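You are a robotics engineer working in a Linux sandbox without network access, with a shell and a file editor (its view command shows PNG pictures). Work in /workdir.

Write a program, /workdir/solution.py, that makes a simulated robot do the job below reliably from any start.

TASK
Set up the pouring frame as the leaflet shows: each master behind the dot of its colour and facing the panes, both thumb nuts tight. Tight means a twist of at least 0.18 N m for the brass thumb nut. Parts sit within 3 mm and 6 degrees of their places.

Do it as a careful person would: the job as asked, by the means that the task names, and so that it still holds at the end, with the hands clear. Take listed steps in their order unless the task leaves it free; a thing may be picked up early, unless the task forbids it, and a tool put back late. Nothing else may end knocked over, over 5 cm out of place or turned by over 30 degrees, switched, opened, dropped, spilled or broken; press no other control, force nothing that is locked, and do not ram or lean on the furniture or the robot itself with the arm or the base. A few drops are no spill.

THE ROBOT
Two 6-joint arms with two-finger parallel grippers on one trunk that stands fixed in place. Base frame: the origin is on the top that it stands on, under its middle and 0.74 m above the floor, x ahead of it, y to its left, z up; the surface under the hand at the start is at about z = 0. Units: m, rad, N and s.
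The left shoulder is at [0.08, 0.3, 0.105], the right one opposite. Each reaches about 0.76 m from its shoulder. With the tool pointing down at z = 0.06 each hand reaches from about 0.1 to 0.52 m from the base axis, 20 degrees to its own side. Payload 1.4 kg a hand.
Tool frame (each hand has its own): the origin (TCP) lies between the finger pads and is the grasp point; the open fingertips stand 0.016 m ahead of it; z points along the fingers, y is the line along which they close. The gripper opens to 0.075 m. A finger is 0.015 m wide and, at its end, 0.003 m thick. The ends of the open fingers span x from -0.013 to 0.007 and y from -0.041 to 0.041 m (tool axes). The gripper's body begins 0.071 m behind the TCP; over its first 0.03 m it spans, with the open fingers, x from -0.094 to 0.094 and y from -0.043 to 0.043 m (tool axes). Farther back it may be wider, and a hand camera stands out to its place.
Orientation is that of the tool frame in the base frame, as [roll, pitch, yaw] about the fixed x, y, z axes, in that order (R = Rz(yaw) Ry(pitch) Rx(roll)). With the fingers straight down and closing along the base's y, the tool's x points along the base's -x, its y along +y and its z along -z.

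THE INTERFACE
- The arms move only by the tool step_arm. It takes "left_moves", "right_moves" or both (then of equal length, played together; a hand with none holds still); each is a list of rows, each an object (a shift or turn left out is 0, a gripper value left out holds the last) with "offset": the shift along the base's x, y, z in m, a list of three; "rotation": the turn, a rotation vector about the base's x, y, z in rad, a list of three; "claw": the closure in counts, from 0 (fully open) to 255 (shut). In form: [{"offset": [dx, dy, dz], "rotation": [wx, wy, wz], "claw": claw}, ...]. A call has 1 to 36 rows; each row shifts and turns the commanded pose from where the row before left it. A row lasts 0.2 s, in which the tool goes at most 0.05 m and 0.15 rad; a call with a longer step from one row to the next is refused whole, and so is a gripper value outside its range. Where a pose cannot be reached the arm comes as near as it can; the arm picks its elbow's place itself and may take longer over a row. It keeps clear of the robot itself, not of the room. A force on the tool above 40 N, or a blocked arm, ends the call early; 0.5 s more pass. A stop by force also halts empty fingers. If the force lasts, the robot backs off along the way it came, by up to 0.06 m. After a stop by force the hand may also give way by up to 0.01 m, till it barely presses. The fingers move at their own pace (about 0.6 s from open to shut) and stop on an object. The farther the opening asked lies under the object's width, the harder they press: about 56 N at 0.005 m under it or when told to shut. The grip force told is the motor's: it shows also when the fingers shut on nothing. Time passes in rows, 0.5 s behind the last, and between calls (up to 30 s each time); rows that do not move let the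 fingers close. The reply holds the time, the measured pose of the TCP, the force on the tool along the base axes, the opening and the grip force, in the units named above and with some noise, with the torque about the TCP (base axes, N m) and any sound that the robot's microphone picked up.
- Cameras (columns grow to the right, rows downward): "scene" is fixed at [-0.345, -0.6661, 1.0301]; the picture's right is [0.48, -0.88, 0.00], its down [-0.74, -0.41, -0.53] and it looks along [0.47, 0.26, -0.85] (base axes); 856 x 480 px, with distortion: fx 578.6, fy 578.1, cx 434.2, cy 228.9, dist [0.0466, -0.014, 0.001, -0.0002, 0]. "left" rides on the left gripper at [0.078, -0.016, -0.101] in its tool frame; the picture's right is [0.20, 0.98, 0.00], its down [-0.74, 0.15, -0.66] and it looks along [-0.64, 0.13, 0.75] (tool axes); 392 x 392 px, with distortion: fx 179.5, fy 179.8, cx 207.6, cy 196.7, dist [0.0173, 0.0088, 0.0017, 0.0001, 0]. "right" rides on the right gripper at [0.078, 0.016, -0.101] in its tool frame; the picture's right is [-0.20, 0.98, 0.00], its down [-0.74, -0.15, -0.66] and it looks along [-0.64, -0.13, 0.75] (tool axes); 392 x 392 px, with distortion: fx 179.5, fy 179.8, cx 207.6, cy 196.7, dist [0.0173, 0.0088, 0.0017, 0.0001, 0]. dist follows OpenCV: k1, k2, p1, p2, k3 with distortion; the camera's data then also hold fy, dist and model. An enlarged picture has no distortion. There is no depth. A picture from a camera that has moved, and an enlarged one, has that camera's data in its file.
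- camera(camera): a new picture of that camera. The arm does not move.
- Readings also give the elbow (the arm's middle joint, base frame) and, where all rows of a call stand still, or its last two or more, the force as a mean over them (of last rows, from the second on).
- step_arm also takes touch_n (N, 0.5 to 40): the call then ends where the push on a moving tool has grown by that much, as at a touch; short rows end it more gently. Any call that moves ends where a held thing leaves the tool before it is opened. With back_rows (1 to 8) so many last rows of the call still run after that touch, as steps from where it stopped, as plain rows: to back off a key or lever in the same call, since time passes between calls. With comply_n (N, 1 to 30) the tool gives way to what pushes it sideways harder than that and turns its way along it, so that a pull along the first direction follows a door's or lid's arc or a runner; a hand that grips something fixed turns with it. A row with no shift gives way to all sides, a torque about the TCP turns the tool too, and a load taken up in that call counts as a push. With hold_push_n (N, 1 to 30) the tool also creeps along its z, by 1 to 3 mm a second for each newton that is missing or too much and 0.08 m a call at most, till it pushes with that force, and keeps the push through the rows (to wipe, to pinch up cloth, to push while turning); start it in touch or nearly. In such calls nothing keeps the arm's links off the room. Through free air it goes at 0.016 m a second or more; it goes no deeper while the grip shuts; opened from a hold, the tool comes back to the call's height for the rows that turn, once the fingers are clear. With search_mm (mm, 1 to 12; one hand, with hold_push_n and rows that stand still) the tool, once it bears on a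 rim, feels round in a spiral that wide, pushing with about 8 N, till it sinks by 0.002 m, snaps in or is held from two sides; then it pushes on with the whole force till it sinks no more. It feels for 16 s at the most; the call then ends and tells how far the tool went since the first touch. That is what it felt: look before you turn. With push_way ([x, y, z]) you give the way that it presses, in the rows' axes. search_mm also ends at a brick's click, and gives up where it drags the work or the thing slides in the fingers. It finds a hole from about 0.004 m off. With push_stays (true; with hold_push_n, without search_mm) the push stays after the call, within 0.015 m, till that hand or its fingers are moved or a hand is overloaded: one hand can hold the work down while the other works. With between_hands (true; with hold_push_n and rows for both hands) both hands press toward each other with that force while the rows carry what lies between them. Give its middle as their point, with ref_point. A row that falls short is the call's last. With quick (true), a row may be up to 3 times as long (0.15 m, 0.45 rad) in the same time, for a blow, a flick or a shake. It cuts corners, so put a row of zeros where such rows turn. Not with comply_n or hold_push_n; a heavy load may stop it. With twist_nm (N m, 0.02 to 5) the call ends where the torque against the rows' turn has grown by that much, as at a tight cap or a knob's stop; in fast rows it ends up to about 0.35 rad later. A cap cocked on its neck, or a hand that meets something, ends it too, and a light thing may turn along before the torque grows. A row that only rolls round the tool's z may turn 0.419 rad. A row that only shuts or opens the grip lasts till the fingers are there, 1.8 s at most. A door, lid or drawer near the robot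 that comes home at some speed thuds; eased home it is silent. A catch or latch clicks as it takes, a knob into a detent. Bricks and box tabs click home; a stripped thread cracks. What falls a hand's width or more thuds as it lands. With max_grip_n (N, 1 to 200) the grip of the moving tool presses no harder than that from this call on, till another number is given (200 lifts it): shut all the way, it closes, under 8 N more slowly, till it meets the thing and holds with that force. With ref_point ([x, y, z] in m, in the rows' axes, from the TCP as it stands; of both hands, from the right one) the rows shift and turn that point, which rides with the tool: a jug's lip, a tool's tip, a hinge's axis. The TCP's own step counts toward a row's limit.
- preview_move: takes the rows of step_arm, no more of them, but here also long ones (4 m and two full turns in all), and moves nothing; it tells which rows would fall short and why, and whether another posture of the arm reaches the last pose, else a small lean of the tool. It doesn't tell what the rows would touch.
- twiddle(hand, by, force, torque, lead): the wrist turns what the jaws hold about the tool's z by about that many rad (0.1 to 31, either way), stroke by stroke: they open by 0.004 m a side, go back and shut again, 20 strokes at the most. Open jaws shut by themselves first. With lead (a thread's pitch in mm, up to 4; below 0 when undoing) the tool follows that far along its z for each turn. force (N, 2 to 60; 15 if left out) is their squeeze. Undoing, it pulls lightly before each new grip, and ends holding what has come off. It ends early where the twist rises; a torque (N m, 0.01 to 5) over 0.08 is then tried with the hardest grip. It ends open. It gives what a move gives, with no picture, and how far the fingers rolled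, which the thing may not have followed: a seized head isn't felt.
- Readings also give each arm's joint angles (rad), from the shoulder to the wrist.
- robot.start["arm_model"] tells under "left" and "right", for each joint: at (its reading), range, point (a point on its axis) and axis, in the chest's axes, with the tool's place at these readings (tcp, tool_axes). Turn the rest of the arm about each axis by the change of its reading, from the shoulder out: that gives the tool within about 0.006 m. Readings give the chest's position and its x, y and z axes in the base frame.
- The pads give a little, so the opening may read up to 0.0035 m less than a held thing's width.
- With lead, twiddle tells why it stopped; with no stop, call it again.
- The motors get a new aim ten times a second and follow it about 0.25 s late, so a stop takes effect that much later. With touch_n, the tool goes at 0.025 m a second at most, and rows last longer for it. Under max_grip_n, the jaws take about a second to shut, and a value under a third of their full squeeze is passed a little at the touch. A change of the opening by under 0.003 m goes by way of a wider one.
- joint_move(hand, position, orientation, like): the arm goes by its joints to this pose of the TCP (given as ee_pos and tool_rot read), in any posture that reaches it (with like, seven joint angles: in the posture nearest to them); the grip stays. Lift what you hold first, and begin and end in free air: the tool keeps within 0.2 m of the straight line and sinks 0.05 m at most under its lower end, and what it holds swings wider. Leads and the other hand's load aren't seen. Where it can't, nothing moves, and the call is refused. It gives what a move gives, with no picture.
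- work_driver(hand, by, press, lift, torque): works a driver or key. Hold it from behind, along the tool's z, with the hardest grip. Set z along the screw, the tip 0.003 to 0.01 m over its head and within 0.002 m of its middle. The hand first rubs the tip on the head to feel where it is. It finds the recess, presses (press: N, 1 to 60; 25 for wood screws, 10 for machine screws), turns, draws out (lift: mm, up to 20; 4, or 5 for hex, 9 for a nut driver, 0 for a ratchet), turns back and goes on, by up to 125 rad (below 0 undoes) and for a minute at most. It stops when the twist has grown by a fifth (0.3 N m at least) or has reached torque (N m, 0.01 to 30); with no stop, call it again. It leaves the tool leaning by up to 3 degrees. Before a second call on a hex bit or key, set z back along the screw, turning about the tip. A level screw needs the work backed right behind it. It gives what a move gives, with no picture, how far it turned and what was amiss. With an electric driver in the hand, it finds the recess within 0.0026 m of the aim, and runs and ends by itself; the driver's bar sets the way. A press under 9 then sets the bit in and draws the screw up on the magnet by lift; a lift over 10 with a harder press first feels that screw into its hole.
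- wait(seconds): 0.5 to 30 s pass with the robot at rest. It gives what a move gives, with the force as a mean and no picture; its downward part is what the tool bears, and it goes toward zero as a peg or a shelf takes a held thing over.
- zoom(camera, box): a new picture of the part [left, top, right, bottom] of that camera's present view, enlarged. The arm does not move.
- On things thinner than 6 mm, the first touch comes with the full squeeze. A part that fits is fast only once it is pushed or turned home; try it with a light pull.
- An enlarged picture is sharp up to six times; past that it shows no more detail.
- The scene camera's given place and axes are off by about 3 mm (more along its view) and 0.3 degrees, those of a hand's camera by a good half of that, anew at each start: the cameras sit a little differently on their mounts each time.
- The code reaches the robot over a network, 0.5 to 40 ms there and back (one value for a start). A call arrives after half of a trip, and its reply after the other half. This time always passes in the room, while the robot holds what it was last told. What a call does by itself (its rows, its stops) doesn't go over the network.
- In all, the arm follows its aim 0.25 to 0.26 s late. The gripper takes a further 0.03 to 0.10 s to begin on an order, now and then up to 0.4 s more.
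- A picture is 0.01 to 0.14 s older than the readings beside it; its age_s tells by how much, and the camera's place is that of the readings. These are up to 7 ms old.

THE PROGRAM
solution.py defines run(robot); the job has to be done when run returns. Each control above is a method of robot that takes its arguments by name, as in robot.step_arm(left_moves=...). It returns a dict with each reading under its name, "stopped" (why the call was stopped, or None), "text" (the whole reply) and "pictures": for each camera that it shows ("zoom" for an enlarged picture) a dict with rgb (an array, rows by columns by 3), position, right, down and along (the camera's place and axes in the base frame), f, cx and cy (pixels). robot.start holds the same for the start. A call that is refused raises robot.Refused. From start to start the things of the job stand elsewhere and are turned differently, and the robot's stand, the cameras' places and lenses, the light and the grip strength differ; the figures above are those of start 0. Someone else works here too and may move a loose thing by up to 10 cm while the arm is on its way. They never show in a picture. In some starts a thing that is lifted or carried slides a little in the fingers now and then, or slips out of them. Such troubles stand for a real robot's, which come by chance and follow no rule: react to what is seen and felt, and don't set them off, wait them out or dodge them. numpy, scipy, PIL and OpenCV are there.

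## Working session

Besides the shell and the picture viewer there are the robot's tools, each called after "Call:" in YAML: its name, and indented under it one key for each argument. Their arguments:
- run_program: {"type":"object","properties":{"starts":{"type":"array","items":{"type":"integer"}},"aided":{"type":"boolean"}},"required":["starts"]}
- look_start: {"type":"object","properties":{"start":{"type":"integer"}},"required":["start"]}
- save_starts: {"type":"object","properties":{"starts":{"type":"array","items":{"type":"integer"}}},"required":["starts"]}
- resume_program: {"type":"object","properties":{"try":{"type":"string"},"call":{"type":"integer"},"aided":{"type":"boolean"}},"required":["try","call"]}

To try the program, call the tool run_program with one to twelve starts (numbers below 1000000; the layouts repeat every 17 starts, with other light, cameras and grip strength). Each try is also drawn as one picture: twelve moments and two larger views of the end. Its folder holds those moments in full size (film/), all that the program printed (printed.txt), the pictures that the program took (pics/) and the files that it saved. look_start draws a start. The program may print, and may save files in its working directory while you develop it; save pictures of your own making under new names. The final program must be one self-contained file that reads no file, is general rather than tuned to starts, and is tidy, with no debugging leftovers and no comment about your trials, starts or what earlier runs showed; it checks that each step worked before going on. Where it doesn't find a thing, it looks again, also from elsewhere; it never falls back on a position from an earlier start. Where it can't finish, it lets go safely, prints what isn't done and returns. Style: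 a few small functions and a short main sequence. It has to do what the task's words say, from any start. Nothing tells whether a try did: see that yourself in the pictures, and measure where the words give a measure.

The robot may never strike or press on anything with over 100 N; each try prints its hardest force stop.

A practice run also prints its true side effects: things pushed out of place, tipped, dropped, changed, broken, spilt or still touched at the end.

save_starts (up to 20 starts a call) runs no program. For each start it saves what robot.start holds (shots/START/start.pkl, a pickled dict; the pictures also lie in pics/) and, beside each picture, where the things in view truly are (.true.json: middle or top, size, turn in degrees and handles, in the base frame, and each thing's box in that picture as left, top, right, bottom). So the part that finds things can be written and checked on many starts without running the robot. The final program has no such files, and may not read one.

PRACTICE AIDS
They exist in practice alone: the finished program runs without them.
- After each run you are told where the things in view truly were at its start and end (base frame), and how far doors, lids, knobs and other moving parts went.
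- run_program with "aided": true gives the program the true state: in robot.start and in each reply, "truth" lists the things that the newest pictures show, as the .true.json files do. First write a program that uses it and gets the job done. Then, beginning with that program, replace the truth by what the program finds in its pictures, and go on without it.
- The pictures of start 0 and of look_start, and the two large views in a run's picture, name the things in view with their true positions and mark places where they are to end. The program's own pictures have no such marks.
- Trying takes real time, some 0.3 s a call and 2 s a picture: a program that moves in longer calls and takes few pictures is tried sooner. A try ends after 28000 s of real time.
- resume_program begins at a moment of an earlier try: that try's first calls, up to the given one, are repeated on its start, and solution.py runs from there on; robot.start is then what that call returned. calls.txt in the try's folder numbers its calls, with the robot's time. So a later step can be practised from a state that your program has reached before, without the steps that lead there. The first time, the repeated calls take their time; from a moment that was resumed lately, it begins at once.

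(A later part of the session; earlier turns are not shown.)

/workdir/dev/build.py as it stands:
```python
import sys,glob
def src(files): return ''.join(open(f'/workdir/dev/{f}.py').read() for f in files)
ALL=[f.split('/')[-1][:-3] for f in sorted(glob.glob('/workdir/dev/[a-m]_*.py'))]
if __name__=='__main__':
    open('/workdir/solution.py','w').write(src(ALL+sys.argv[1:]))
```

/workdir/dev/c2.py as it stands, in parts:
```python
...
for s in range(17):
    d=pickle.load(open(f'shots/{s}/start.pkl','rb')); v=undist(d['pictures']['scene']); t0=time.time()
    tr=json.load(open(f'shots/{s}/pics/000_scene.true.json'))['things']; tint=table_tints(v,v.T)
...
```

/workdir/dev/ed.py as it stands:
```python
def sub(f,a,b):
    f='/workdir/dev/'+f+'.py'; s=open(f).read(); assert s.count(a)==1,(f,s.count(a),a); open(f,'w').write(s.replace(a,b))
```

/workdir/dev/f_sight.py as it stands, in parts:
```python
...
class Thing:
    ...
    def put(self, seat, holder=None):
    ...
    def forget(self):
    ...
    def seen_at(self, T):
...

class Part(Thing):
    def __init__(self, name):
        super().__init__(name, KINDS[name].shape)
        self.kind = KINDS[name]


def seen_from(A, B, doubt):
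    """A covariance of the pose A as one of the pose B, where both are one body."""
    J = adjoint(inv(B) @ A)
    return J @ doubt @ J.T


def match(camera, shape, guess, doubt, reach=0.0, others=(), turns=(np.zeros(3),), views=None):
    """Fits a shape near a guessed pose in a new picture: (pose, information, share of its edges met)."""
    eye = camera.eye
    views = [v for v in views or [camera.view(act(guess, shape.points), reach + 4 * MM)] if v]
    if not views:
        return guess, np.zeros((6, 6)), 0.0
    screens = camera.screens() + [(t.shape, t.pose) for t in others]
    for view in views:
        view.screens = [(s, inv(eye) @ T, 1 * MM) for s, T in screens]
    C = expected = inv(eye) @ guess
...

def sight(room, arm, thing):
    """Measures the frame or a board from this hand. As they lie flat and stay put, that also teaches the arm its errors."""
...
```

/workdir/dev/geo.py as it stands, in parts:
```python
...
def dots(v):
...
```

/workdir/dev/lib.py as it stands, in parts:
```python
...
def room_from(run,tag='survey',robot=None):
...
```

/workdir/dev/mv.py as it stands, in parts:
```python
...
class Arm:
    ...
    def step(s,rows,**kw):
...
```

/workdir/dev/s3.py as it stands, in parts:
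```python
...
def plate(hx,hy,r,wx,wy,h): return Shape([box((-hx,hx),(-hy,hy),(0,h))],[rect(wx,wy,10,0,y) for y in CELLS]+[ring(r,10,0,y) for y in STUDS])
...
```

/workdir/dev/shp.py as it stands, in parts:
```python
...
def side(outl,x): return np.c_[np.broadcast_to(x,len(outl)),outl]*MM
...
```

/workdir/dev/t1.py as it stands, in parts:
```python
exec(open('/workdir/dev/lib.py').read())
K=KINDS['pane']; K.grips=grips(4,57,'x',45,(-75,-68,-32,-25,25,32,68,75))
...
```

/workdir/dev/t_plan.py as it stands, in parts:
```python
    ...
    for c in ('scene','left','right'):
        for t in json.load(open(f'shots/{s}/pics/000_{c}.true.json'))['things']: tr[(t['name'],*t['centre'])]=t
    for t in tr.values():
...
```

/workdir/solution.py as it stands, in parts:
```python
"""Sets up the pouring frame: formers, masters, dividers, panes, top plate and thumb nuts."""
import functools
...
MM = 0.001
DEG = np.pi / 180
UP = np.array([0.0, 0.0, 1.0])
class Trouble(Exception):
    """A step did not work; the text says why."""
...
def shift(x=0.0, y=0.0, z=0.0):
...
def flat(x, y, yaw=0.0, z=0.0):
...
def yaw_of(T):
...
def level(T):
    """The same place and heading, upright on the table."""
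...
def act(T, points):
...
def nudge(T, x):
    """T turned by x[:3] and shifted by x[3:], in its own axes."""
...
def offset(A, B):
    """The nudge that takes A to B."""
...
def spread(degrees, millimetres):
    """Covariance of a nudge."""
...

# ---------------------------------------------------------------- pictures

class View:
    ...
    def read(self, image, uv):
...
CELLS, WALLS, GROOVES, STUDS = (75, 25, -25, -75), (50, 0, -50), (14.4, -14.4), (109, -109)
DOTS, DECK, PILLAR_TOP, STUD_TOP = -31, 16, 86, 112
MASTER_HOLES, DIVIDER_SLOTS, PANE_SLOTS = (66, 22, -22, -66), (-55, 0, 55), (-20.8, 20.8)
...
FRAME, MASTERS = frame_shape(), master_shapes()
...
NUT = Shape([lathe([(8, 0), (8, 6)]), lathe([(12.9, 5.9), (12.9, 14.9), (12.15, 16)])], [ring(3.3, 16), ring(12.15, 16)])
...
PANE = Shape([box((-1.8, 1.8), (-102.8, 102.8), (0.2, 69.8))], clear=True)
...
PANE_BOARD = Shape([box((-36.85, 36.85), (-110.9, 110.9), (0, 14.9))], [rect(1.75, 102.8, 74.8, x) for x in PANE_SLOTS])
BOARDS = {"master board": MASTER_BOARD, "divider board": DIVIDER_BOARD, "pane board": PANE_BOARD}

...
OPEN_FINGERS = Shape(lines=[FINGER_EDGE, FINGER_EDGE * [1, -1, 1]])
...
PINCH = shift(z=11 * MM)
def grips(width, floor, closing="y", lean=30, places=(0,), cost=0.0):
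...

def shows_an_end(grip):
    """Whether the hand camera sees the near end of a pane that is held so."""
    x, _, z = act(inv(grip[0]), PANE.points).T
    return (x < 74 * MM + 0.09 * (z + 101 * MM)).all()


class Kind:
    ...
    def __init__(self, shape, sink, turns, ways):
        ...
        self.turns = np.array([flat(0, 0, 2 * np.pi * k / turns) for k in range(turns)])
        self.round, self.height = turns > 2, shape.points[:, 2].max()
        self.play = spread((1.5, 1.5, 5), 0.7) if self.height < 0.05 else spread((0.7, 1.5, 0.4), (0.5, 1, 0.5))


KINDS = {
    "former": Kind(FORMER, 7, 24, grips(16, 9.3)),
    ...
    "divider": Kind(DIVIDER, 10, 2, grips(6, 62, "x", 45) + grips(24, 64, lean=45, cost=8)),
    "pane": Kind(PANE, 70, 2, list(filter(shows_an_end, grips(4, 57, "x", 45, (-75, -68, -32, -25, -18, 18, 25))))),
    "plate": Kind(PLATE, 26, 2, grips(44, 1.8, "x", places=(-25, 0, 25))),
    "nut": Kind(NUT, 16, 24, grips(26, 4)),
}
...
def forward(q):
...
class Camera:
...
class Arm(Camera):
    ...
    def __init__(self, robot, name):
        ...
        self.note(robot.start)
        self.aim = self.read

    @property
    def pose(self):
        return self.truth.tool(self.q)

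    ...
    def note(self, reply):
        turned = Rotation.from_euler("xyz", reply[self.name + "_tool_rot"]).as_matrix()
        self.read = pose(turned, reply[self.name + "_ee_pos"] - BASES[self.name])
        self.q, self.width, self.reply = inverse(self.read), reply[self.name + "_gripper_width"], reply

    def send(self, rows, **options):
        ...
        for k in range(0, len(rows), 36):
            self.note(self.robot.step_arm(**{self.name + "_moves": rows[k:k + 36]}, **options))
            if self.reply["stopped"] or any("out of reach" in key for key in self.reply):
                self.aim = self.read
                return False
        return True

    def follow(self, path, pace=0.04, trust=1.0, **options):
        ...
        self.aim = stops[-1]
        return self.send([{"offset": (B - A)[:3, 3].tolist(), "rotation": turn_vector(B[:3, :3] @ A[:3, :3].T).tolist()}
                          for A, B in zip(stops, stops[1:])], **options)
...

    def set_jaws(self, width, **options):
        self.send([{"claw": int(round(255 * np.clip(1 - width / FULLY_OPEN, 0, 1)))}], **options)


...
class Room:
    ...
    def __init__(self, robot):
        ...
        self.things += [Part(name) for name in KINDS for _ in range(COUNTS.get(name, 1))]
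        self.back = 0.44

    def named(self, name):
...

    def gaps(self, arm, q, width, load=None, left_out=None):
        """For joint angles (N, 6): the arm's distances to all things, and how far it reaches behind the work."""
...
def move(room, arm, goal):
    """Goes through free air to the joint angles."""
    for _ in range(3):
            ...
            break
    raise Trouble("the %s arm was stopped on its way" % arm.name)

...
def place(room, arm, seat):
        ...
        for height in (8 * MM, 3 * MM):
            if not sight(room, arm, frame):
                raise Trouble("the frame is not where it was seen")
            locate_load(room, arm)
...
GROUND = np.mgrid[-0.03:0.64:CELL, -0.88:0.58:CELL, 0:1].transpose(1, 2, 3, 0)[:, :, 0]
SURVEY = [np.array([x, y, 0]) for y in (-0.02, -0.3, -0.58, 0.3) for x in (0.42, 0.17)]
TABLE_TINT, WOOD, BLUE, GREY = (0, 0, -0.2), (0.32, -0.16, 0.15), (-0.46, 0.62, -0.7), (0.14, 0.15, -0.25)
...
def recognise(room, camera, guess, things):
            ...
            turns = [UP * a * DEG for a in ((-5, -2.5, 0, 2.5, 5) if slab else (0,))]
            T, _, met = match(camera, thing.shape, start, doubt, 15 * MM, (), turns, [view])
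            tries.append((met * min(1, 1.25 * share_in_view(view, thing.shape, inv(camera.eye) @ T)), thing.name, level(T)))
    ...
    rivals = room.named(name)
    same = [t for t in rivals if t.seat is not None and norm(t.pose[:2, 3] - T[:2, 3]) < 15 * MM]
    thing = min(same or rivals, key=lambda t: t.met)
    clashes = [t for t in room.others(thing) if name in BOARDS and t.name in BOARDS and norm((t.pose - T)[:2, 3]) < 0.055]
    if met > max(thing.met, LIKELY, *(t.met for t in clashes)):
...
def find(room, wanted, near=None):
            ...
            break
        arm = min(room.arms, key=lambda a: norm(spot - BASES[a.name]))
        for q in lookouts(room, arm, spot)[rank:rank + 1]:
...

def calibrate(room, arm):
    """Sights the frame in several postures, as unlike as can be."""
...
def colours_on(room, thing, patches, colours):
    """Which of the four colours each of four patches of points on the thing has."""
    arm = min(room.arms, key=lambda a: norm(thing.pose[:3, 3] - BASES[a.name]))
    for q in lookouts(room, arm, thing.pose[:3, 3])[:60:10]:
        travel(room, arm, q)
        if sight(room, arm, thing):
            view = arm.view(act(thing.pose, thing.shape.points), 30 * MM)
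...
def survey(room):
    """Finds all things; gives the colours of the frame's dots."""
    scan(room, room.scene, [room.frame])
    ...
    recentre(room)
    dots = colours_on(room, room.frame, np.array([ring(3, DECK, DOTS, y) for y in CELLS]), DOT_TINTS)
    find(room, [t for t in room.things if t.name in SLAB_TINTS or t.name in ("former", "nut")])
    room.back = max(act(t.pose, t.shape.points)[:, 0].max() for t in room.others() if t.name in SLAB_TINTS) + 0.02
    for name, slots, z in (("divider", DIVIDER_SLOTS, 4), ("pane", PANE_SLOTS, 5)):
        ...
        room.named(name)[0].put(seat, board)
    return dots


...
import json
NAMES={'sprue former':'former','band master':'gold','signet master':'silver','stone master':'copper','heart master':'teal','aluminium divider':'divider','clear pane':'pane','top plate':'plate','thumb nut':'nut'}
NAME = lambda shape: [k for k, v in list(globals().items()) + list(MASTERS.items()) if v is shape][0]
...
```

View /workdir/dev/v/a.jpg

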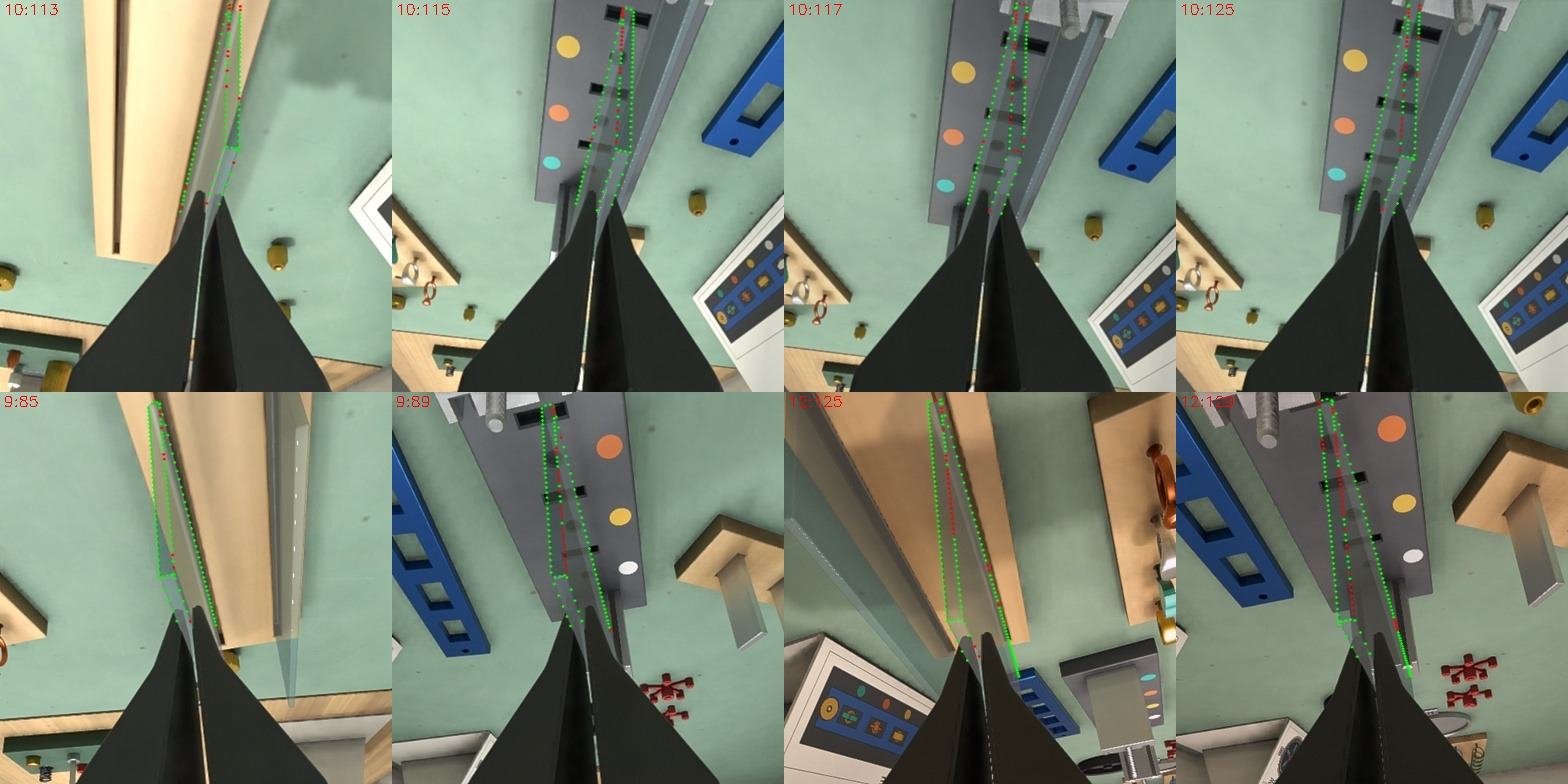

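```bash
cd /workdir; cp -r dev /tmp/dev_bak1; cat > dev/h_hands.py <<'E'


# ---------------------------------------------------------------- picking and placing

RAISED = np.array([0, -0.1, 1.45, 1.2, 0, 0])
PARKED = {"left": np.array([1.9, -0.3, 1.8, 1.2, 0, 0]), "right": np.array([-1.9, -0.3, 1.8, 1.2, 0, 0])}
JAW_ROOM, LET_GO = 14 * MM, 8 * MM
HOPS = [(0, 0), (0, 0), (0, 2), (0, -2), (1.3, 0), (-1.3, 0), (0, 4), (0, -4)]


def wake(arm):
    """Lifts the hand away from the table and parks it; on the way, measures how its camera sits."""
    arm.glide(shift(z=0.05) @ arm.pose)
    views = []
    for goal in (RAISED, PARKED[arm.name]):
        arm.follow(np.linspace(arm.q, goal, 30)[1:])
        views.append(arm.view(act(arm.pose, OPEN_FINGERS.points), 8 * MM))
    find_mount(arm, views)


def move(room, arm, goal):
    """Goes through free air to the joint angles."""
    for _ in range(3):
        if arm.follow(*room.route(arm, goal)):
            return
        if arm.reply["stopped"] and not arm.fell_short:
            break
        if norm(offset(arm.read, forward(goal)[0])[3:]) < 0.02:
            return
    raise Trouble("the %s arm was stopped on its way" % arm.name)


def park(room, arms):
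    for arm in arms:
        if np.abs(arm.q - PARKED[arm.name]).max() > 0.15:
            move(room, arm, PARKED[arm.name])


def travel(room, arm, goal):
    park(room, [other for other in room.arms if other is not arm])
    move(room, arm, goal)


def grip_costs(room, part, T, rise, spare):
    """For each arm and each grip of a part at T, what its best turn costs."""
    tools, widths, _ = (np.array(column) for column in zip(*part.kind.grips))
    costs = np.zeros((len(room.arms), len(tools)))
    for (k, arm), width in itertools.product(enumerate(room.arms), set(widths)):
        poses = T @ part.kind.turns[:, None] @ tools[widths == width]
        costs[k, widths == width] = room.costs(arm, poses, rise, width + spare, part).min(0)
    return costs + [grip[2] / 2 for grip in part.kind.grips]


def take_costs(room, part, T):
    return grip_costs(room, part, T, 0.025, JAW_ROOM)


def give_costs(room, part, place):
    return grip_costs(room, part, place.pose, place.sink + 0.008, LET_GO)


def best_turn(room, arm, part, T, tool, rise, width):
    costs = room.costs(arm, T @ part.kind.turns @ tool, rise, width, part)
    if not np.isfinite(costs.min()):
        raise Trouble("there is no room for the hand at the %s" % part.name)
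    return part.kind.turns[costs.argmin()]


def pick(room, arm, part, grip):
    tool, width, _ = grip
    opening = width + JAW_ROOM
    tool = best_turn(room, arm, part, part.pose, tool, 0.025, opening) @ tool
    over = act(part.pose, part.shape.points)[:, 2].max() - act(part.pose @ tool, (0, 0, 16 * MM))[2] + 8 * MM
    arm.set_jaws(opening)
    travel(room, arm, room.clear_above(arm, part.pose @ tool, over + 0.025, opening))
    for reach in (20 * MM, 5 * MM):
        locate(room, arm, part, reach)
        arm.settle(shift(z=over) @ part.pose @ tool)
    arrived = arm.settle(part.pose @ tool)
    slide = offset(arm.pose @ PINCH, part.pose @ tool @ PINCH) * (0, 1, 0, 1, 0, 1)
    if not (arrived and arm.shut_on(width)):
        part.met = 0.0
        let_go(arm, opening)
        raise Trouble("the fingers missed the %s" % part.name)
    arm.load, part.origin = part, Place(part.holder, part.anchor, 11 * MM if part.holder else 0.0)
    part.put(nudge(PINCH, slide) @ inv(tool @ PINCH), arm)
    arm.glide(shift(z=16 * MM) @ arm.pose, pace=0.006)
    arm.follow(room.clear_above(arm, arm.pose, 0.01, arm.width), pace=0.02)
    locate_load(room, arm)


def lower(arm, goal, enough):
    """Pushes the load gently down to its goal, wriggling and rocking where it catches; False if it stays too high."""
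    held = inv(arm.load.seat)
    wriggle, left = 0, (arm.pose - goal @ held)[2, 3]
    while wriggle < 4:
        before, lead = left, shift(z=max(left - (9 + wriggle) * MM, -4 * MM)) @ goal
        circle = [nudge(lead, wriggle * np.array([np.cos(a) * DEG * 0.8, 0, 0, np.cos(a) * 1.5 * MM, np.sin(a) * 1.5 * MM, 0]))
                  for a in np.arange(9 if wriggle else 0) * np.pi / 4]
        arm.follow(arm.truth.joints(np.array(circle + [lead]) @ held), pace=0.003, trust=0.0)
        left = (arm.pose - goal @ held)[2, 3]
        wriggle = 0 if before - left > 2 * MM else wriggle + 1
        if wriggle and left < enough:
            return True
    return False


def put_in(room, arm, place):
    """Takes the load to the place and seats it; where it catches on the rim, tries a little to the side."""
    part = arm.load
    turned = best_turn(room, arm, part, place.pose, inv(part.seat), place.sink + 0.008, arm.width + LET_GO)
    travel(room, arm, room.clear_above(arm, place.pose @ turned @ inv(part.seat), place.sink + 0.02, arm.width))
    for x, y in HOPS:
        aim = turned @ shift(x * MM, y * MM)
        for height in (9 * MM, 3 * MM + 0.03 * place.sink):
            if place.holder:
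                sight(room, arm, place.holder)
            locate_load(room, arm)
            arm.settle(shift(z=place.sink + height) @ place.pose @ aim @ inv(part.seat), 0.7 * MM)
        if lower(arm, place.pose @ aim, np.clip(0.3 * place.sink, 2.5 * MM, 6 * MM) if place.holder else 5 * MM):
            part.put(place.seat @ turned, place.holder)
            return let_go(arm, arm.width + 2 * MM + LET_GO)
        arm.glide(shift(z=place.sink + 10 * MM) @ place.pose @ aim @ inv(part.seat), pace=0.006, trust=0.0)
    raise Trouble("the %s does not go in" % part.name)


def let_go(arm, opening):
    arm.load = None
    arm.set_jaws(opening)
    arm.glide(shift(z=30 * MM) @ arm.pose, pace=0.008, trust=0.0)


# ---------------------------------------------------------------- turning the nuts

TWIST, PROOF_TWIST = 0.22, 0.28


def widest_stroke(room, nut):
    """The arm and the tool poses on the nut that make the best clockwise stroke."""
    strokes, turns = [], nut.kind.turns[::-1]
    for arm, (tool, width, cost) in itertools.product(room.arms, nut.kind.grips):
        costs = room.costs(arm, nut.pose @ turns @ tool, 0.02, width + JAW_ROOM, nut)
        for first, count in itertools.product(range(len(turns)), range(4, 14)):
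            steps = np.arange(first, first + count) % len(turns)
            strokes.append((count / (1 + 0.3 * costs[steps].max() + 3 * cost), arm, turns[steps] @ tool))
    merit, arm, tools = max(strokes, key=lambda stroke: stroke[0])
    if merit == 0:
        raise Trouble("there is no room to turn the nut")
    return arm, tools


def stroke(arm, nut, tools, pace, twist):
    """Grips, turns under a light push, opens and swings back; gives how far it turned if the twist ended it, else None."""
    arm.settle(nut.pose @ tools[0], 1.5 * MM)
    if not arm.shut_on(nut.kind.grips[0][1]):
        let_go(arm, nut.kind.grips[0][1] + JAW_ROOM)
        raise Trouble("the fingers missed the nut")
    arm.follow(arm.truth.joints(shift(z=-4 * MM) @ nut.pose @ tools[1:]), pace, trust=0.0, twist_nm=twist)
    resisted = "torque" in (arm.reply["stopped"] or "")
    angles = norm(offset(nut.pose @ tools, arm.pose)[:, :3], axis=1)
    arm.set_jaws(nut.kind.grips[0][1] + JAW_ROOM)
    arm.follow(arm.truth.joints(nut.pose @ tools[angles.argmin()::-1]), trust=0.0)
    return angles[0] if resisted else None


def tighten(room, nut):
    """Turns the nut down till a slow stroke meets the proof twist almost at once, and the nut is seen on the plate."""
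    nut.put(shift(0, nut.anchor[1, 3], (PLATE_TOP + 1.5) * MM), room.frame)
    arm, tools = widest_stroke(room, nut)
    arm.set_jaws(nut.kind.grips[0][1] + JAW_ROOM)
    travel(room, arm, room.clear_above(arm, nut.pose @ tools[0], 0.035, arm.width))
    sight(room, arm, room.frame)
    arm.settle(shift(z=20 * MM) @ nut.pose @ tools[0])
    ended = None
    for _ in range(400 // len(tools)):
        proving = ended is not None
        sight(room, arm, room.frame)
        ended = stroke(arm, nut, tools, *((0.012, PROOF_TWIST) if proving else (0.04, TWIST)))
        if proving and ended is not None and ended < 30 * DEG:
            nut.tight = height_error(room, arm, nut) < 1 * MM
            break
    let_go(arm, arm.width)
    if not nut.tight:
        raise Trouble("the nut does not come tight on the plate")
E
cat > dev/k_main.py <<'E'


# ---------------------------------------------------------------- the job

def stop_overs(room, part):
    """Places to set a part down between two grips: empty places on its board, or else bare spots of the table."""
    if part.holder:
        return [p.origin for p in room.things if p.holder is room.frame and p.origin.holder is part.holder]
    arm = room.nearest_arm(part.pose[:3, 3])
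    travel(room, arm, lookouts(room, arm, MIDDLE)[0])
    view, reach = arm.view(), int((part.shape.points.max() + 0.02) / CELL)
    table = from_above(view, arm.eye, table_tints(view, arm.eye), [TABLE_TINT], 0)
    bare = cv2.erode(cv2.medianBlur(table.astype(np.float32), 3), np.ones((2 * reach + 1,) * 2)) > 0.4
    spots = sorted(GROUND[::8, ::8][bare[::8, ::8]], key=lambda spot: norm(spot - MIDDLE))
    return [Place(None, flat(*spot[:2], 0 if part.kind.round else yaw_of(room.frame.pose)), 0.0) for spot in spots[:40]]


def next_move(room, parts, places):
    """Matches parts to places and gives the best move, by way of a stop-over if need be: (part, place, arm, grip)."""
    takes = np.array([take_costs(room, part, part.pose) for part in parts])
    gives = np.array([give_costs(room, parts[0], place) for place in places])
    least = np.minimum((takes[:, None] + gives[None]).min((2, 3)), 99)
    i, j = min(zip(*linear_sum_assignment(least)), key=lambda pair: least[pair])
    if least[i, j] < 99:
        options = [(takes[i] + gives[j], places[j])]
    else:
        i = takes.min((1, 2)).argmin()
        there = [(take_costs(room, parts[i], place.pose), place) for place in stop_overs(room, parts[i])]
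        options = [(takes[i] + costs + (costs + gives).min(), place) for costs, place in there]
    costs, place = min(options, key=lambda option: option[0].min(), default=(np.full(1, np.inf), None))
    if np.isinf(costs.min()):
        raise Trouble("no hand can bring the %s to its place" % parts[i].name)
    a, g = np.unravel_index(costs.argmin(), costs.shape)
    return parts[i], place, room.arms[a], parts[i].kind.grips[g]


def confirm(room, arm, part):
    """Checks that a part stands where it was put, if need be from other sides."""
    for q in [None, *lookouts(room, arm, part.pose[:3, 3])[:60:20]]:
        if q is not None:
            travel(room, arm, q)
        if is_seen(room, arm, part, 5 * MM):
            return
    part.forget()
    raise Trouble("the %s is not where it was put" % part.name)


def fit_one(room, name, places):
    parts = [part for part in room.named(name) if part.holder is not room.frame and part.seat is not None]
    if not parts:
        raise Trouble("a %s is not found" % name)
    part, place, arm, grip = next_move(room, parts, places)
    pick(room, arm, part, grip)
    put_in(room, arm, place)
    confirm(room, arm, part)
    if place in places:
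        places.remove(place)
        return part


def empty_hands(room):
    """Notes what has slipped out of a hand, and takes what is still held back to where it came from."""
    for arm in room.arms:
        arm.follow(room.clear_above(arm, arm.pose, 0.0, arm.width), pace=0.008, trust=0.0)
        if arm.load and arm.width < 1.5 * MM:
            arm.load.put(flat(*arm.pose[:2, 3]))
            arm.load.met, arm.load = 0.0, None
        if arm.load:
            put_in(room, arm, arm.load.origin)


def persist(room, step, *args):
    """Does a step; after a trouble, empties the hands, looks again for what is in doubt, and tries anew."""
    for spare in range(5, -1, -1):
        try:
            return step(room, *args)
        except Trouble as trouble:
            if not spare:
                raise
            print("Trying again, as %s." % trouble)
        empty_hands(room)
        look_again(room)


def fit(room, name, seats):
    places = [Place(room.frame, seat, KINDS[name].sink) for seat in seats]
    for _ in range(3 * len(places)):
        persist(room, fit_one, name, places)
        if not places:
            return
    raise Trouble("a %s is not in its place" % name)


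def leaflet(room):
    """The steps of the job, in their order."""
    yield "the four formers", fit, "former", [shift(0, y * MM, 9 * MM) for y in CELLS]
    for colour, y in zip(room.dots, CELLS):
        yield "the %s master" % colour, fit, colour, [shift(0, y * MM, 22 * MM)]
    yield "the three dividers", fit, "divider", [flat(0, y * MM, np.pi / 2, 6 * MM) for y in WALLS]
    yield "the two panes", fit, "pane", [shift(x * MM, 0, DECK * MM) for x in GROOVES]
    yield "the top plate", fit, "plate", [shift(z=PILLAR_TOP * MM)]
    yield "the two nuts", fit, "nut", [shift(0, y * MM, THREAD_TOP * MM) for y in STUDS]
    for nut in room.named("nut"):
        yield "tightening a nut", persist, tighten, nut


def stand_clear(room):
    try:
        empty_hands(room)
        park(room, room.arms)
    except Trouble as trouble:
        print("The hands are not clear, as %s." % trouble)


def run(robot):
    room, task = Room(robot), "finding the parts"
    try:
        for arm in room.arms:
            wake(arm)
        survey(room)
        for task, step, *args in leaflet(room):
            step(room, *args)
        print("The pouring frame is set up.")
    except Trouble as trouble:
        print("Not done: %s and the steps after it, as %s." % (task, trouble))
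    stand_clear(room)
E
python3 - <<'E'
import sys; sys.path.insert(0,'dev')
from ed import sub
sub('c_shapes','DOTS, DECK, PILLAR_TOP, STUD_TOP = -31, 16, 86, 112','DOTS, DECK, PILLAR_TOP, PLATE_TOP, THREAD_TOP, STUD_TOP = -31, 16, 86, 96, 101.5, 112')
sub('c_shapes','Kind(NUT, 16, 24,','Kind(NUT, 10.5, 24,')
sub('c_shapes','''def shows_an_end(grip):
    """Whether the hand camera sees the near end of a pane that is held so."""
    x, _, z = act(inv(grip[0]), PANE.points).T
    return (x < 74 * MM + 0.09 * (z + 101 * MM)).all()
''','''def pane_grips():
    """Grips between the dividers; those that keep the near end out of the hand camera's view cost more."""
    for tool, width, cost in grips(4, 57, "x", 45, (-75, -68, -32, -25, -18, 18, 25, 32, 68, 75)):
        x, _, z = act(inv(tool), PANE.points).T
        yield tool, width, cost + 4 * (x > 74 * MM + 0.09 * (z + 101 * MM)).any()
''')
sub('c_shapes','list(filter(shows_an_end, grips(4, 57, "x", 45, (-75, -68, -32, -25, -18, 18, 25))))','list(pane_grips())')
sub('c_shapes','''        self.round, self.height = turns > 2, shape.points[:, 2].max()
        self.play = spread((1.5, 1.5, 5), 0.7) if self.height < 0.05 else spread((0.7, 1.5, 0.4), (0.5, 1, 0.5))
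''','''        self.round, small = turns > 2, shape.points.max() < 0.05
        self.play = spread((1.5, 1.5, 5), 0.7) if small else spread((0.7, 1.5, 0.4), (0.5, 1, 0.5))
        self.slack = spread((0.7, 0.7, 0.5), (0.8, 0.4, 0.8)) if shape.clear else spread((0.7, 2, 0.5), (1.5, 0.4, 1.5))
''')
sub('e_arm','''            if self.reply["stopped"] or any("out of reach" in key for key in self.reply):
                self.aim = self.read
                return False
        return True
''','''            self.fell_short = any("out of reach" in key for key in self.reply)
            if self.reply["stopped"] or self.fell_short:
                self.aim = self.read
                break
        if self.load and self.width < 1.5 * MM:
            raise Trouble("the %s slipped out of the fingers" % self.load.name)
        return not (self.reply["stopped"] or self.fell_short)
''')
sub('e_arm','''            self.note(self.robot.step_arm(**{self.name + "_moves": rows[k:k + 36]}, **options))
''','''            try:
                self.note(self.robot.step_arm(**{self.name + "_moves": rows[k:k + 36]}, **options))
            except self.robot.Refused as refusal:
                self.aim = self.read
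                raise Trouble("a move was refused (%s)" % refusal)
''')
sub('e_arm','''        self.aim = self.read

    @property
    def pose(self):
        return self.truth.tool(self.q)''','''        self.aim, self.fell_short = self.read, False

    @property
    def pose(self):
        return self.truth.tool(self.q)''')
sub('e_arm','''    def set_jaws(self, width, **options):
        self.send([{"claw": int(round(255 * np.clip(1 - width / FULLY_OPEN, 0, 1)))}], **options)
''','''    def set_jaws(self, width):
        self.send([{"claw": int(round(255 * np.clip(1 - width / FULLY_OPEN, 0, 1)))}])

    def shut_on(self, width):
        """Shuts the fingers; tells whether they hold something of that width."""
        self.set_jaws(0)
        return max(width - 5 * MM, 1.5 * MM) < self.width < width + 3 * MM
''')
s=open('dev/f_sight.py').read()
a=s.index('class Part(Thing)'); b=s.index('def seen_from')
s=s[:a]+'''class Part(Thing):
    def __init__(self, name):
        super().__init__(name, KINDS[name].shape)
        self.kind, self.origin, self.tight = KINDS[name], None, False


class Place(Thing):
    """A seat for a part; sink is how far the part goes in there."""

    def __init__(self, holder, seat, sink):
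        super().__init__("place", None)
        self.put(seat, holder)
        self.sink = sink


'''+s[b:]
s=s.replace('''    screens = camera.screens() + [(t.shape, t.pose) for t in others]
    for view in views:
        view.screens = [(s, inv(eye) @ T, 1 * MM) for s, T in screens]''','''    for view in views:
        view.screens = [(s, inv(eye) @ T, 1 * MM) for s, T in camera.screens() + list(screens)]''').replace('reach=0.0, others=(),','reach=0.0, screens=(),')
a=s.index('def sight(')
s=s[:a]+'''def is_sighted(room, arm, thing):
    """Measures the frame or a board from this hand. As they lie flat and stay put, that also teaches the arm its errors."""
    astray = spread((0, 0, 0.15), (1, 1, 0)) if thing is room.frame else spread((0, 0, 1.5), (6, 6, 0))
    doubt = seen_from(arm.pose, thing.anchor, arm.doubt) + astray
    sizes = np.sqrt(np.diag(doubt))
    turns = [UP * a * sizes[2] for a in ((0,) if sizes[2] < DEG else (-1.5, -0.75, 0, 0.75, 1.5))]
    T, info, met = match(arm, thing.shape, thing.anchor, doubt, 2.5 * sizes[3:].max(), room.screens(thing), turns)
    if met > 0.55:
        C = inv(arm.eye) @ T
        tool = thing.anchor @ inv(C) @ inv(arm.mount)
        arm.truth.learn(arm.q, tool, seen_from(thing.anchor, tool, inv(info + inv(spread(20, 100))) + astray))
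        thing.seen_at(arm.eye @ C)
    return met > 0.55


def sight(room, arm, thing):
    if not is_sighted(room, arm, thing):
        thing.met = 0.0
        raise Trouble("the %s is not where it was seen" % thing.name)


def is_seen(room, arm, part, reach):
    """Measures a part where it should stand; False where it is not seen there."""
    if part.holder and not is_sighted(room, arm, part.holder):
        return False
    guess = part.ground @ part.anchor
    loose = seen_from(shift(*guess[:3, 3]), guess, spread((0.7, 0.7, 3), (reach / MM, reach / MM, 1.5)))
    T, _, met = match(arm, part.shape, guess, *((part.kind.play, 0) if part.holder else (loose, reach)), room.screens(part))
    if met > 0.5:
        part.seen_at(T)
        part.anchor = part.anchor if part.holder else level(T)
    return met > 0.5


def locate(room, arm, part, reach):
    """Measures a part that is to be picked. On a board, the board tells its place and the grip tells if it is there."""
    if part.holder:
        sight(room, arm, part.holder)
        part.seat = part.anchor
    elif not is_seen(room, arm, part, reach):
        part.met = 0.0
        raise Trouble("the %s is not where it was seen" % part.name)


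def locate_load(room, arm):
    """Measures how the part sits between the fingers; where it fits poorly, searches for how it has slid."""
    part = arm.load
    guess, pinch = arm.pose @ part.anchor, arm.pose @ PINCH
    views = [arm.view(act(guess, part.shape.points), 8 * MM)]
    T, _, met = match(arm, part.shape, guess, seen_from(pinch, guess, part.kind.slack), 0, room.screens(part), views=views)
    if met < 0.7:
        doubt = seen_from(pinch, guess, spread((0.7, 6, 0.5), (5, 0.4, 5)))
        swings = [inv(guess)[:3, :3] @ pinch[:3, 1] * a * DEG for a in (0, -4, 4, -8, 8, -13, 13)]
        slid, _, better = match(arm, part.shape, guess, doubt, 10 * MM, room.screens(part), swings, views)
        if better > max(met + 0.12, 0.6):
            T, met, part.anchor = slid, better, inv(arm.pose) @ slid
    if met > 0.45:
        part.seen_at(T)


def height_error(room, arm, part):
    """How far a part on the frame is seen above where it should be."""
    guess = part.ground @ part.anchor
    T, _, met = match(arm, part.shape, guess, spread(1, (0.5, 0.5, 3)), 6 * MM, room.screens(part))
    return (T - guess)[2, 3] if met > 0.5 else np.inf
'''
open('dev/f_sight.py','w').write(s)
sub('g_plan','''    def gaps(self, arm, q''','''    def screens(self, thing, T=None):
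        """The shapes and poses of the known things that may hide this one, were it at T."""
        return [(t.shape, T @ t.seat if t.holder is thing and T is not None else t.pose)
                for t in self.others(thing) if t.holder or t.met >= SURE]

    def nearest_arm(self, point):
        return min(self.arms, key=lambda arm: norm(point - BASES[arm.name]))

    def gaps(self, arm, q''')
sub('g_plan','''        self.back = 0.44
''','''        self.back, self.dots = 0.44, []
''')
sub('i_find','match(camera, thing.shape, start, doubt, 15 * MM, (), turns, [view])','match(camera, thing.shape, start, doubt, 15 * MM, room.screens(thing, start), turns, [view])')
sub('i_find','''    same = [t for t in rivals if t.seat''','''    rivals = [t for t in rivals if t.holder is None]
    same = [t for t in rivals if t.seat''')
sub('i_find','''    thing = min(same or rivals, key=lambda t: t.met)
''','''    if not rivals:
        return
    thing = min(same or rivals, key=lambda t: t.met)
    if name in ("divider board", "pane board") and thing.seat is not None and T[:3, 0] @ thing.pose[:3, 0] < 0:
        T = T @ flat(0, 0, np.pi)
''')
sub('i_find','arm = min(room.arms, key=lambda a: norm(spot - BASES[a.name]))','arm = room.nearest_arm(spot)')
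sub('i_find','arm = min(room.arms, key=lambda a: norm(thing.pose[:3, 3] - BASES[a.name]))','arm = room.nearest_arm(thing.pose[:3, 3])')
sub('i_find','        if sight(room, arm, thing):','        if is_sighted(room, arm, thing):')
sub('i_find','''        sight(room, arm, frame)
''','''        is_sighted(room, arm, frame)
''')
sub('i_find','SURVEY = [','MIDDLE = np.array([0.24, 0.0, 0.0])\nSURVEY = [')
sub('i_find','''def calibrate(room, arm):''','''def look_again(room):
    """Finds anew the things on the table that are in doubt; forgets the parts that are not found."""
    for thing in [t for t in room.things if t.holder is None and t.met < LIKELY]:
        find(room, [thing], None if thing.seat is None else thing.pose[:3, 3])
        if thing.met < LIKELY and isinstance(thing, Part):
            thing.forget()


def calibrate(room, arm):''')
sub('i_find','''    """Finds all things; gives the colours of the frame's dots."""''','''    """Finds all things, and the colours of the frame's dots and of the masters."""''')
sub('i_find','    dots = colours_on(room, room.frame','    room.dots = colours_on(room, room.frame')
sub('i_find','''    return dots
''','')
sub('i_find','''    room.back = max''','''    for board in BOARDS:
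        if room.named(board)[0].seat is None:
            raise Trouble("the %s is not found" % board)
    room.back = max''')
E
cat > dev/y_aid.py <<'E'

import json
NAMES={'sprue former':'former','band master':'gold','signet master':'silver','stone master':'copper','heart master':'teal','aluminium divider':'divider','clear pane':'pane','top plate':'plate','thumb nut':'nut'}
NAME = lambda shape: [k for k, v in list(globals().items()) + list(MASTERS.items()) if v is shape][0]
DUMP = open('matches.pkl', 'wb')
_match, NPIC, LAST, ROOM = match, [0], {}, []
def match(camera, shape, guess, doubt, reach=0.0, screens=(), turns=(np.zeros(3),), views=None):
    views = views or [camera.view(act(guess, shape.points), reach + 4 * MM)]
    T, info, met = _match(camera, shape, guess, doubt, reach, screens, turns, views)
    name = NAME(shape)
    NPIC[0] += 1
    log('   #%d' % NPIC[0], camera.name, name, 'met %.2f' % met, dm(offset(guess, T)), 'sd', dm(np.sqrt(np.diag(inv(info + inv(doubt)))))[3:])
    if views[0]: pickle.dump((name, cv2.imencode('.png', views[0].rgb)[1], views[0].f, views[0].centre, camera.eye, guess, doubt, reach, turns, [(NAME(a), b) for a, b, _ in views[0].screens], T, met), DUMP); DUMP.flush()
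    if views[0]: cv2.imwrite('m%03d.jpg' % NPIC[0], overlay(views[0], shape, inv(camera.eye) @ T))
    return T, info, met
def traced(f, show=lambda *a: '', before=None):
    def g(*a, **k):
        if before: log(before(*a))
        try: r = f(*a, **k)
        except Trouble as e:
            if not hasattr(e, 'logged'): e.logged = 1; log('!! TROUBLE', e, 'in', f.__name__, 't', LAST.get('time_s'))
            raise
        s = show(r, *a)
        if s: log(' ', f.__name__, s)
        return r
    return g
Arm.settle = traced(Arm.settle, lambda r, a, T, *_: '%s t=%.0f miss %s' % (r, a.reply['time_s'], dm(np.r_[offset(T, a.pose)[:3], (a.pose - T)[:3, 3]])))
Arm.set_jaws = traced(Arm.set_jaws, lambda r, a, w: '%.1f -> %.1f f=%.0f' % (w * 1e3, a.width * 1e3, a.reply[a.name + '_gripper_force']))
_follow = Arm.follow
def follow(self, path, pace=0.04, trust=1.0, **o):
    r = _follow(self, path, pace, trust, **o)
    if trust == 0 and self.load: log('    push', 'lag', (self.read - self.aim)[:3, 3] * 1e3, 'on frame', dm(offset(ROOM[0].frame.pose, self.load.pose))[3:])
    if 'twist_nm' in o: log('    twist', o, r, self.reply[self.name + '_torque'])
    return r
Arm.follow = follow
def truth_line(room, part):
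    tr = LAST.get('truth') or []
    for t in tr:
        if 'pouring frame' == t['name']: LAST['frame'] = truth_pose(t)
    tr = [t for t in tr if any(k in t['name'] and n == part.name for k, n in NAMES.items())]
    if not tr or 'frame' not in LAST: return ''
    top = act(part.pose, part.shape.points)[:, 2]
    mine = act(inv(room.frame.pose) @ part.pose, part.shape.middle)
    t = min(tr, key=lambda t: norm(act(inv(LAST['frame']), t['centre']) - mine))
    return '%s true-believed %s tilt %d span %.0f/%.1f at %s' % (part.name, (act(inv(LAST['frame']), t['centre']) - mine) * 1e3, t['tilt'], np.ptp(t['foot_top_z']) * 1e3, np.ptp(top) * 1e3, (mine * 1e3).round())
locate_load = traced(locate_load, lambda r, room, arm: truth_line(room, arm.load))
confirm = traced(confirm, lambda r, room, arm, part: truth_line(room, part) or 'ok')
pick = traced(pick, before=lambda room, arm, part, grip: '== %s %s %s lean %.0f w %.0f at %s t %s' % (part.name, part.pose[:3, 3], arm.name, np.degrees(np.arccos(-grip[0][2, 2])), grip[1] * 1e3, (act(grip[0], PINCH[:3, 3]) * 1e3).round(), LAST.get('time_s')))
put_in = traced(put_in, before=lambda room, arm, place: '  put_in %s %s' % (place.holder and place.holder.name, place.seat[:3, 3] * 1e3))
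stroke = traced(stroke, lambda r, arm, nut, tools, *a: '%s n=%d lean %.0f ended %s t %s' % (arm.name, len(tools), np.degrees(np.arccos(-tools[0][2, 2])), r and round(np.degrees(r)), LAST.get('time_s')))
height_error = traced(height_error, lambda r, room, arm, part: '%.1f %s' % (r * 1e3, truth_line(room, part)))
find_mount = traced(find_mount, lambda r, *a: '%.2f' % r)
fit_one, tighten, empty_hands, move = traced(fit_one), traced(tighten, before=lambda *a: '== tighten'), traced(empty_hands), traced(move)
def save(room, tag):
    st = dict(things=[(t.name, t.met, None if t.holder is None else (t.holder.name), t.seat, t.anchor) for t in room.things], back=room.back, dots=room.dots,
              arms=[(a.truth.sightings, a.truth.x, a.mount, a.aim) for a in room.arms])
    pickle.dump(st, open(f'state_{tag}.pkl', 'wb'))
def found(room):
    for t in room.things:
        if not t.holder: log('  found', t.name, '%.2f' % t.met, None if t.seat is None else t.pose[:3, 3] * 1e3)
    return 't %s' % LAST.get('time_s')
survey = traced(survey, lambda r, room: (save(room, 'survey'), log('DOTS', room.dots), found(room))[2])
look_again = traced(look_again, lambda r, room: found(room))
class Watch:
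    def __init__(s, r): s.r, s.start, s.Refused = r, r.start, r.Refused
    def __getattr__(s, n):
        def f(**k):
            r = getattr(s.r, n)(**k)
            LAST.update({k: r[k] for k in ('time_s', 'truth') if r.get(k)})
            if r.get('stopped'): log('  STOP', r['stopped'])
            odd = {k: v for k, v in r.items() if n == 'step_arm' and not k.startswith(('left_', 'right_', 'chest')) and k not in ('text', 'pictures', 'truth', 'time_s', 'stopped')}
            if odd: log('  NOTE', str(odd)[:250])
            return r
        return f
_run, _Room = run, Room.__init__
def _init(self, robot): _Room(self, robot); ROOM.append(self)
Room.__init__ = _init
def run(robot):
    _run(Watch(robot)); save(ROOM[0], 'end'); log('END', LAST.get('time_s'))
E
cat > dev/fake.py <<'E'
# offline check of planning only: perfect robot, no pictures.  args: starts (>=100: jittered variants of start%17... ) or run names
exec(open('/workdir/dev/lib.py').read())
import json,time,glob,builtins
NAMES={'sprue former':'former','band master':'gold','signet master':'silver','stone master':'copper','heart master':'teal','aluminium divider':'divider','clear pane':'pane','top plate':'plate','thumb nut':'nut'}
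class Fake:
    class Refused(Exception): pass
    def __init__(s,start): s.start=start; s.r={k:v for k,v in start.items() if k!='pictures'}; s.r['stopped']=None; s.rows=0; s.hold=.026
    def step_arm(s,**k):
        for h in BASES:
            for row in k.get(h+'_moves',[]):
                s.rows+=1
                assert norm(row.get('offset',0))<=.05 and norm(row.get('rotation',0))<=.15, row
                s.r[h+'_ee_pos']=np.array(s.r[h+'_ee_pos'])+row.get('offset',0)
                s.r[h+'_tool_rot']=(Rotation.from_rotvec(row.get('rotation',[0,0,0]))*Rotation.from_euler('xyz',s.r[h+'_tool_rot'])).as_euler('xyz')
                if 'claw' in row: s.r[h+'_gripper_width']=max(.075*(1-row['claw']/255),s.hold if row['claw']==255 else 0)
        return dict(s.r)
def sight(*a): return True
is_seen=locate=locate_load=look_again=confirm=sight
def lower(arm,goal,e): arm.glide(goal@inv(arm.load.seat)); return True
def stroke(arm,nut,tools,*a): OUT.append('%s%dx%d'%(arm.name[0].upper(),np.degrees(np.arccos(-tools[0][2,2])),len(tools))); return .1
def height_error(*a): return 0
_so=stop_overs
def stop_overs(room,part):
    OUT.append('RELAY')
    if part.holder: return _so(room,part)
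    r=part.shape.points.max()+.02
    spots=[p for p in GROUND[::8,::8].reshape(-1,3) if norm(p)>.06+r and all((np.abs(act(inv(t.pose),p))[:2]>t.shape.points.max(0)[:2]+r).any() for t in room.others())]
    return [Place(None,flat(*p[:2],0 if part.kind.round else yaw_of(room.frame.pose)),0.) for p in sorted(spots,key=lambda p:norm(p-MIDDLE))[:40]]
_route=Room.route; OUT=[]
def route(self,arm,goal):
    names=['table','p0','p1','p2','baseL','baseR']+[t.name for t in self.others(arm.load) for _ in t.shape.boxes]+['own']
    try: path,pace=_route(self,arm,goal)
    except Trouble:
        g=self.gaps(arm,np.array([arm.q,goal]),arm.width,arm.load)[0]; OUT.append('FAIL%s%s'%([names[k] for k in g.argmin(1)],g.min(1)*1e3)); raise
    g,b=self.gaps(arm,path,arm.width,arm.load); i,k=np.unravel_index(g.argmin(),g.shape)
    if g.min()<.004: OUT.append('[%s %.0f @%d/%d]'%(names[k],g.min()*1e3,i,len(path)))
    if b.max()>.03: OUT.append('[back %.0f]'%(b.max()*1e3))
    return path,pace
Room.route=route
_pick=pick
def pick(room,arm,part,grip):
    arm.robot.hold=grip[1]; OUT.append('%s:%s%d'%(part.name[:2],arm.name[0].upper(),np.degrees(np.arccos(-grip[0][2,2])))+('!' if grip[2]>3.9 else '')); _pick(room,arm,part,grip); arm.robot.hold0=grip[1]
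def world(s):
    rng=np.random.default_rng(s); jit=s>=17; s%=17
    robot=Fake(pickle.load(open(f'shots/{s}/start.pkl','rb'))); room=Room(robot); tr={}
    for c in ('scene','left','right'):
        for t in json.load(open(f'shots/{s}/pics/000_{c}.true.json'))['things']: tr[(t['name'],*t['centre'])]=t
    W=flat(*rng.normal(0,.012,2)*jit,rng.normal(0,.02)*jit)
    for t in tr.values():
        if 'pouring frame'==t['name']: room.frame.put(W@truth_pose(t))
        for k,n in NAMES.items():
            if k in t['name'] and not t['tilt']: [p for p in room.named(n) if p.seat is None][0].put(W@truth_pose(t,0 if n=='divider' else 90))
    for b,ps,x in (('master board',[room.named(n)[0] for n in MASTERS],-.0242),('divider board',room.named('divider'),0),('pane board',room.named('pane'),0)):
        ok=[p for p in ps if p.seat is not None]
        if len(ok)<len(ps): ps[2].put(ok[0].pose@inv(ok[1].pose)@ok[0].pose if len(ok)==2 and ok[0].pose[0,3]>ok[1].pose[0,3] else ok[1].pose@inv(ok[0].pose)@ok[1].pose)
        B=room.named(b)[0]; B.put(flat(*np.mean([p.pose[:2,3] for p in ps],0),yaw_of(ps[0].pose))@shift(x))
        for p in ps: p.put(inv(B.pose)@p.pose,B)
    if room.named('plate')[0].seat is None: room.named('plate')[0].put(room.frame.pose@shift(.12))
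    for p in room.things:
        while p.seat is None:
            q=np.array([rng.uniform(.1,.45),room.frame.pose[1,3]-rng.uniform(.2,.5),0])
            if norm(q-BASES['right'])>.14 and norm(q)>.11 and all((np.abs(act(inv(t.pose),q))[:2]>t.shape.points.max(0)[:2]+.035).any() for t in room.others()): p.put(flat(*q[:2]))
        p.met=1
    room.back=max(act(t.pose,t.shape.points)[:,0].max() for t in room.others() if t.name in SLAB_TINTS)+.02; room.dots=['silver','gold','copper','teal']
    for a in room.arms:
        if jit: a.truth.adopt(rng.normal(0,.7,len(a.truth.SIZES))*np.r_[np.ones(12),.1,.1,.3,np.ones(6)])
    return robot,room
if __name__=='__main__':
  for s in sys.argv[1:]:
    if '_' in s: room=room_from(s,robot=Fake); robot=room.scene.robot
    else: robot,room=world(int(s))
    for a in room.arms: a.follow(jpath(a.q,PARKED[a.name]))
    t0=time.time(); OUT.clear()
    def persist(room,step,*a): return step(room,*a)
    for task,step,*args in leaflet(room):
        try: (persist if task.startswith('tight') else step)(room,*args)
        except Trouble as e:
            OUT.append('XXX(%s)'%e)
            for a in room.arms:
                if a.load: a.load.forget(); a.load=None
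                a.follow(jpath(a.q,PARKED[a.name]))
            if 'nut' in task: break
    print(s,*[o for i,o in enumerate(OUT) if o!=OUT[i-1] or ':' in o],'%.0fs'%(time.time()-t0),flush=True)
E
python3 dev/build.py z_util y_aid && python3 -m pyflakes solution.py 2>/dev/null | head; (python3 dev/fake.py 015_start2 015_start6 0 1 3 > /tmp/f1.txt 2>&1 & python3 dev/fake.py 015_start10 015_start12 4 5 7 > /tmp/f2.txt 2>&1; wait); cat /tmp/f1.txt /tmp/f2.txt | cut -c1-420
```

```text
015_start2 fo:L0 fo:L14 fo:L14 fo:L29 si:L29 go:L7 co:R29 te:L22 di:L15 di:L15 di:L7 pa:R29 pa:L29! pl:L15 nu:R22 nu:L29 [baseR 3 @96/98] FAIL['baseR', 'frame'][ 2.45 30.5 ] XXX(no clear way for the left arm) 53s
015_start6 fo:L7 fo:R7 fo:L14 fo:R29 si:R29 go:R15 co:R15 te:R7 di:L7 di:L7 di:L0 pa:R22 pa:R37! pl:L7 nu:R15 RELAY nu:R0 nu:L7 L7x13 L0x13 96s
0 fo:R0 fo:R0 fo:R14 RELAY XXX(no hand can bring the former to its place) si:R0 go:R7 co:R7 te:R0 di:R15 di:R15 di:R7 pa:R29! pa:R22! pl:R7 nu:R15 nu:R15 R0x13 69s
1 fo:R7 fo:R14 fo:R22 fo:R15 [back 43] [back 42] si:R29 go:R15 co:R15 te:R7 di:L15 di:L7 di:L7 pa:R22 pa:R22 pl:L15 nu:R15 RELAY nu:R7 nu:L15 R7x12 L0x13 75s
3 fo:R0 fo:R15 fo:R14 fo:R14 [back 60] [back 57] si:R29 go:R15 co:R15 te:R7 di:L15 di:L15 di:L7 pa:R22 pa:R15 pl:L15 nu:R15 nu:R29 L7x13 R7x13 61s
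015_start10 fo:L14 fo:L29 fo:R29 fo:R29 [back 31] si:L7 [frame 3 @0/123] go:L7 co:L29 te:L29 di:R45 di:R37 RELAY XXX(no hand can bring the divider to its place) pa:L15 pa:L22 pl:L7 nu:R22 RELAY nu:R22 nu:L7 L7x13 L0x13 89s
015_start12 fo:L0 fo:L0 fo:L14 fo:L14 si:R45 go:L15 co:R29 te:R15 di:L7 di:L7 di:L0 pa:R29 pa:R29 pl:L22 nu:R22 RELAY nu:R0 nu:L15 L15x9 L7x13 85s
4 fo:L0 fo:L14 fo:L14 fo:R22 si:L29 go:L7 co:L29 te:R15 di:L15 di:L15 di:L7 pa:R29 pa:R29 pl:L7 nu:R22 RELAY nu:R0 nu:L15 L7x13 79s
5 fo:L0 fo:R0 fo:L14 fo:R14 si:R29 go:R15 co:R7 te:R7 di:L15 di:L15 di:L7 pa:R15 pa:R29! pl:L7 nu:R7 nu:R29 R7x13 L0x13 47s
7 fo:R7 fo:L14 fo:R29 fo:R14 [back 64] [back 62] si:R29 go:L15 co:R15 te:R7 di:L15 di:L7 di:L7 pa:R22 pa:R22 pl:L15 nu:R15 RELAY nu:R0 nu:L15 R7x13 L0x13 77s
```

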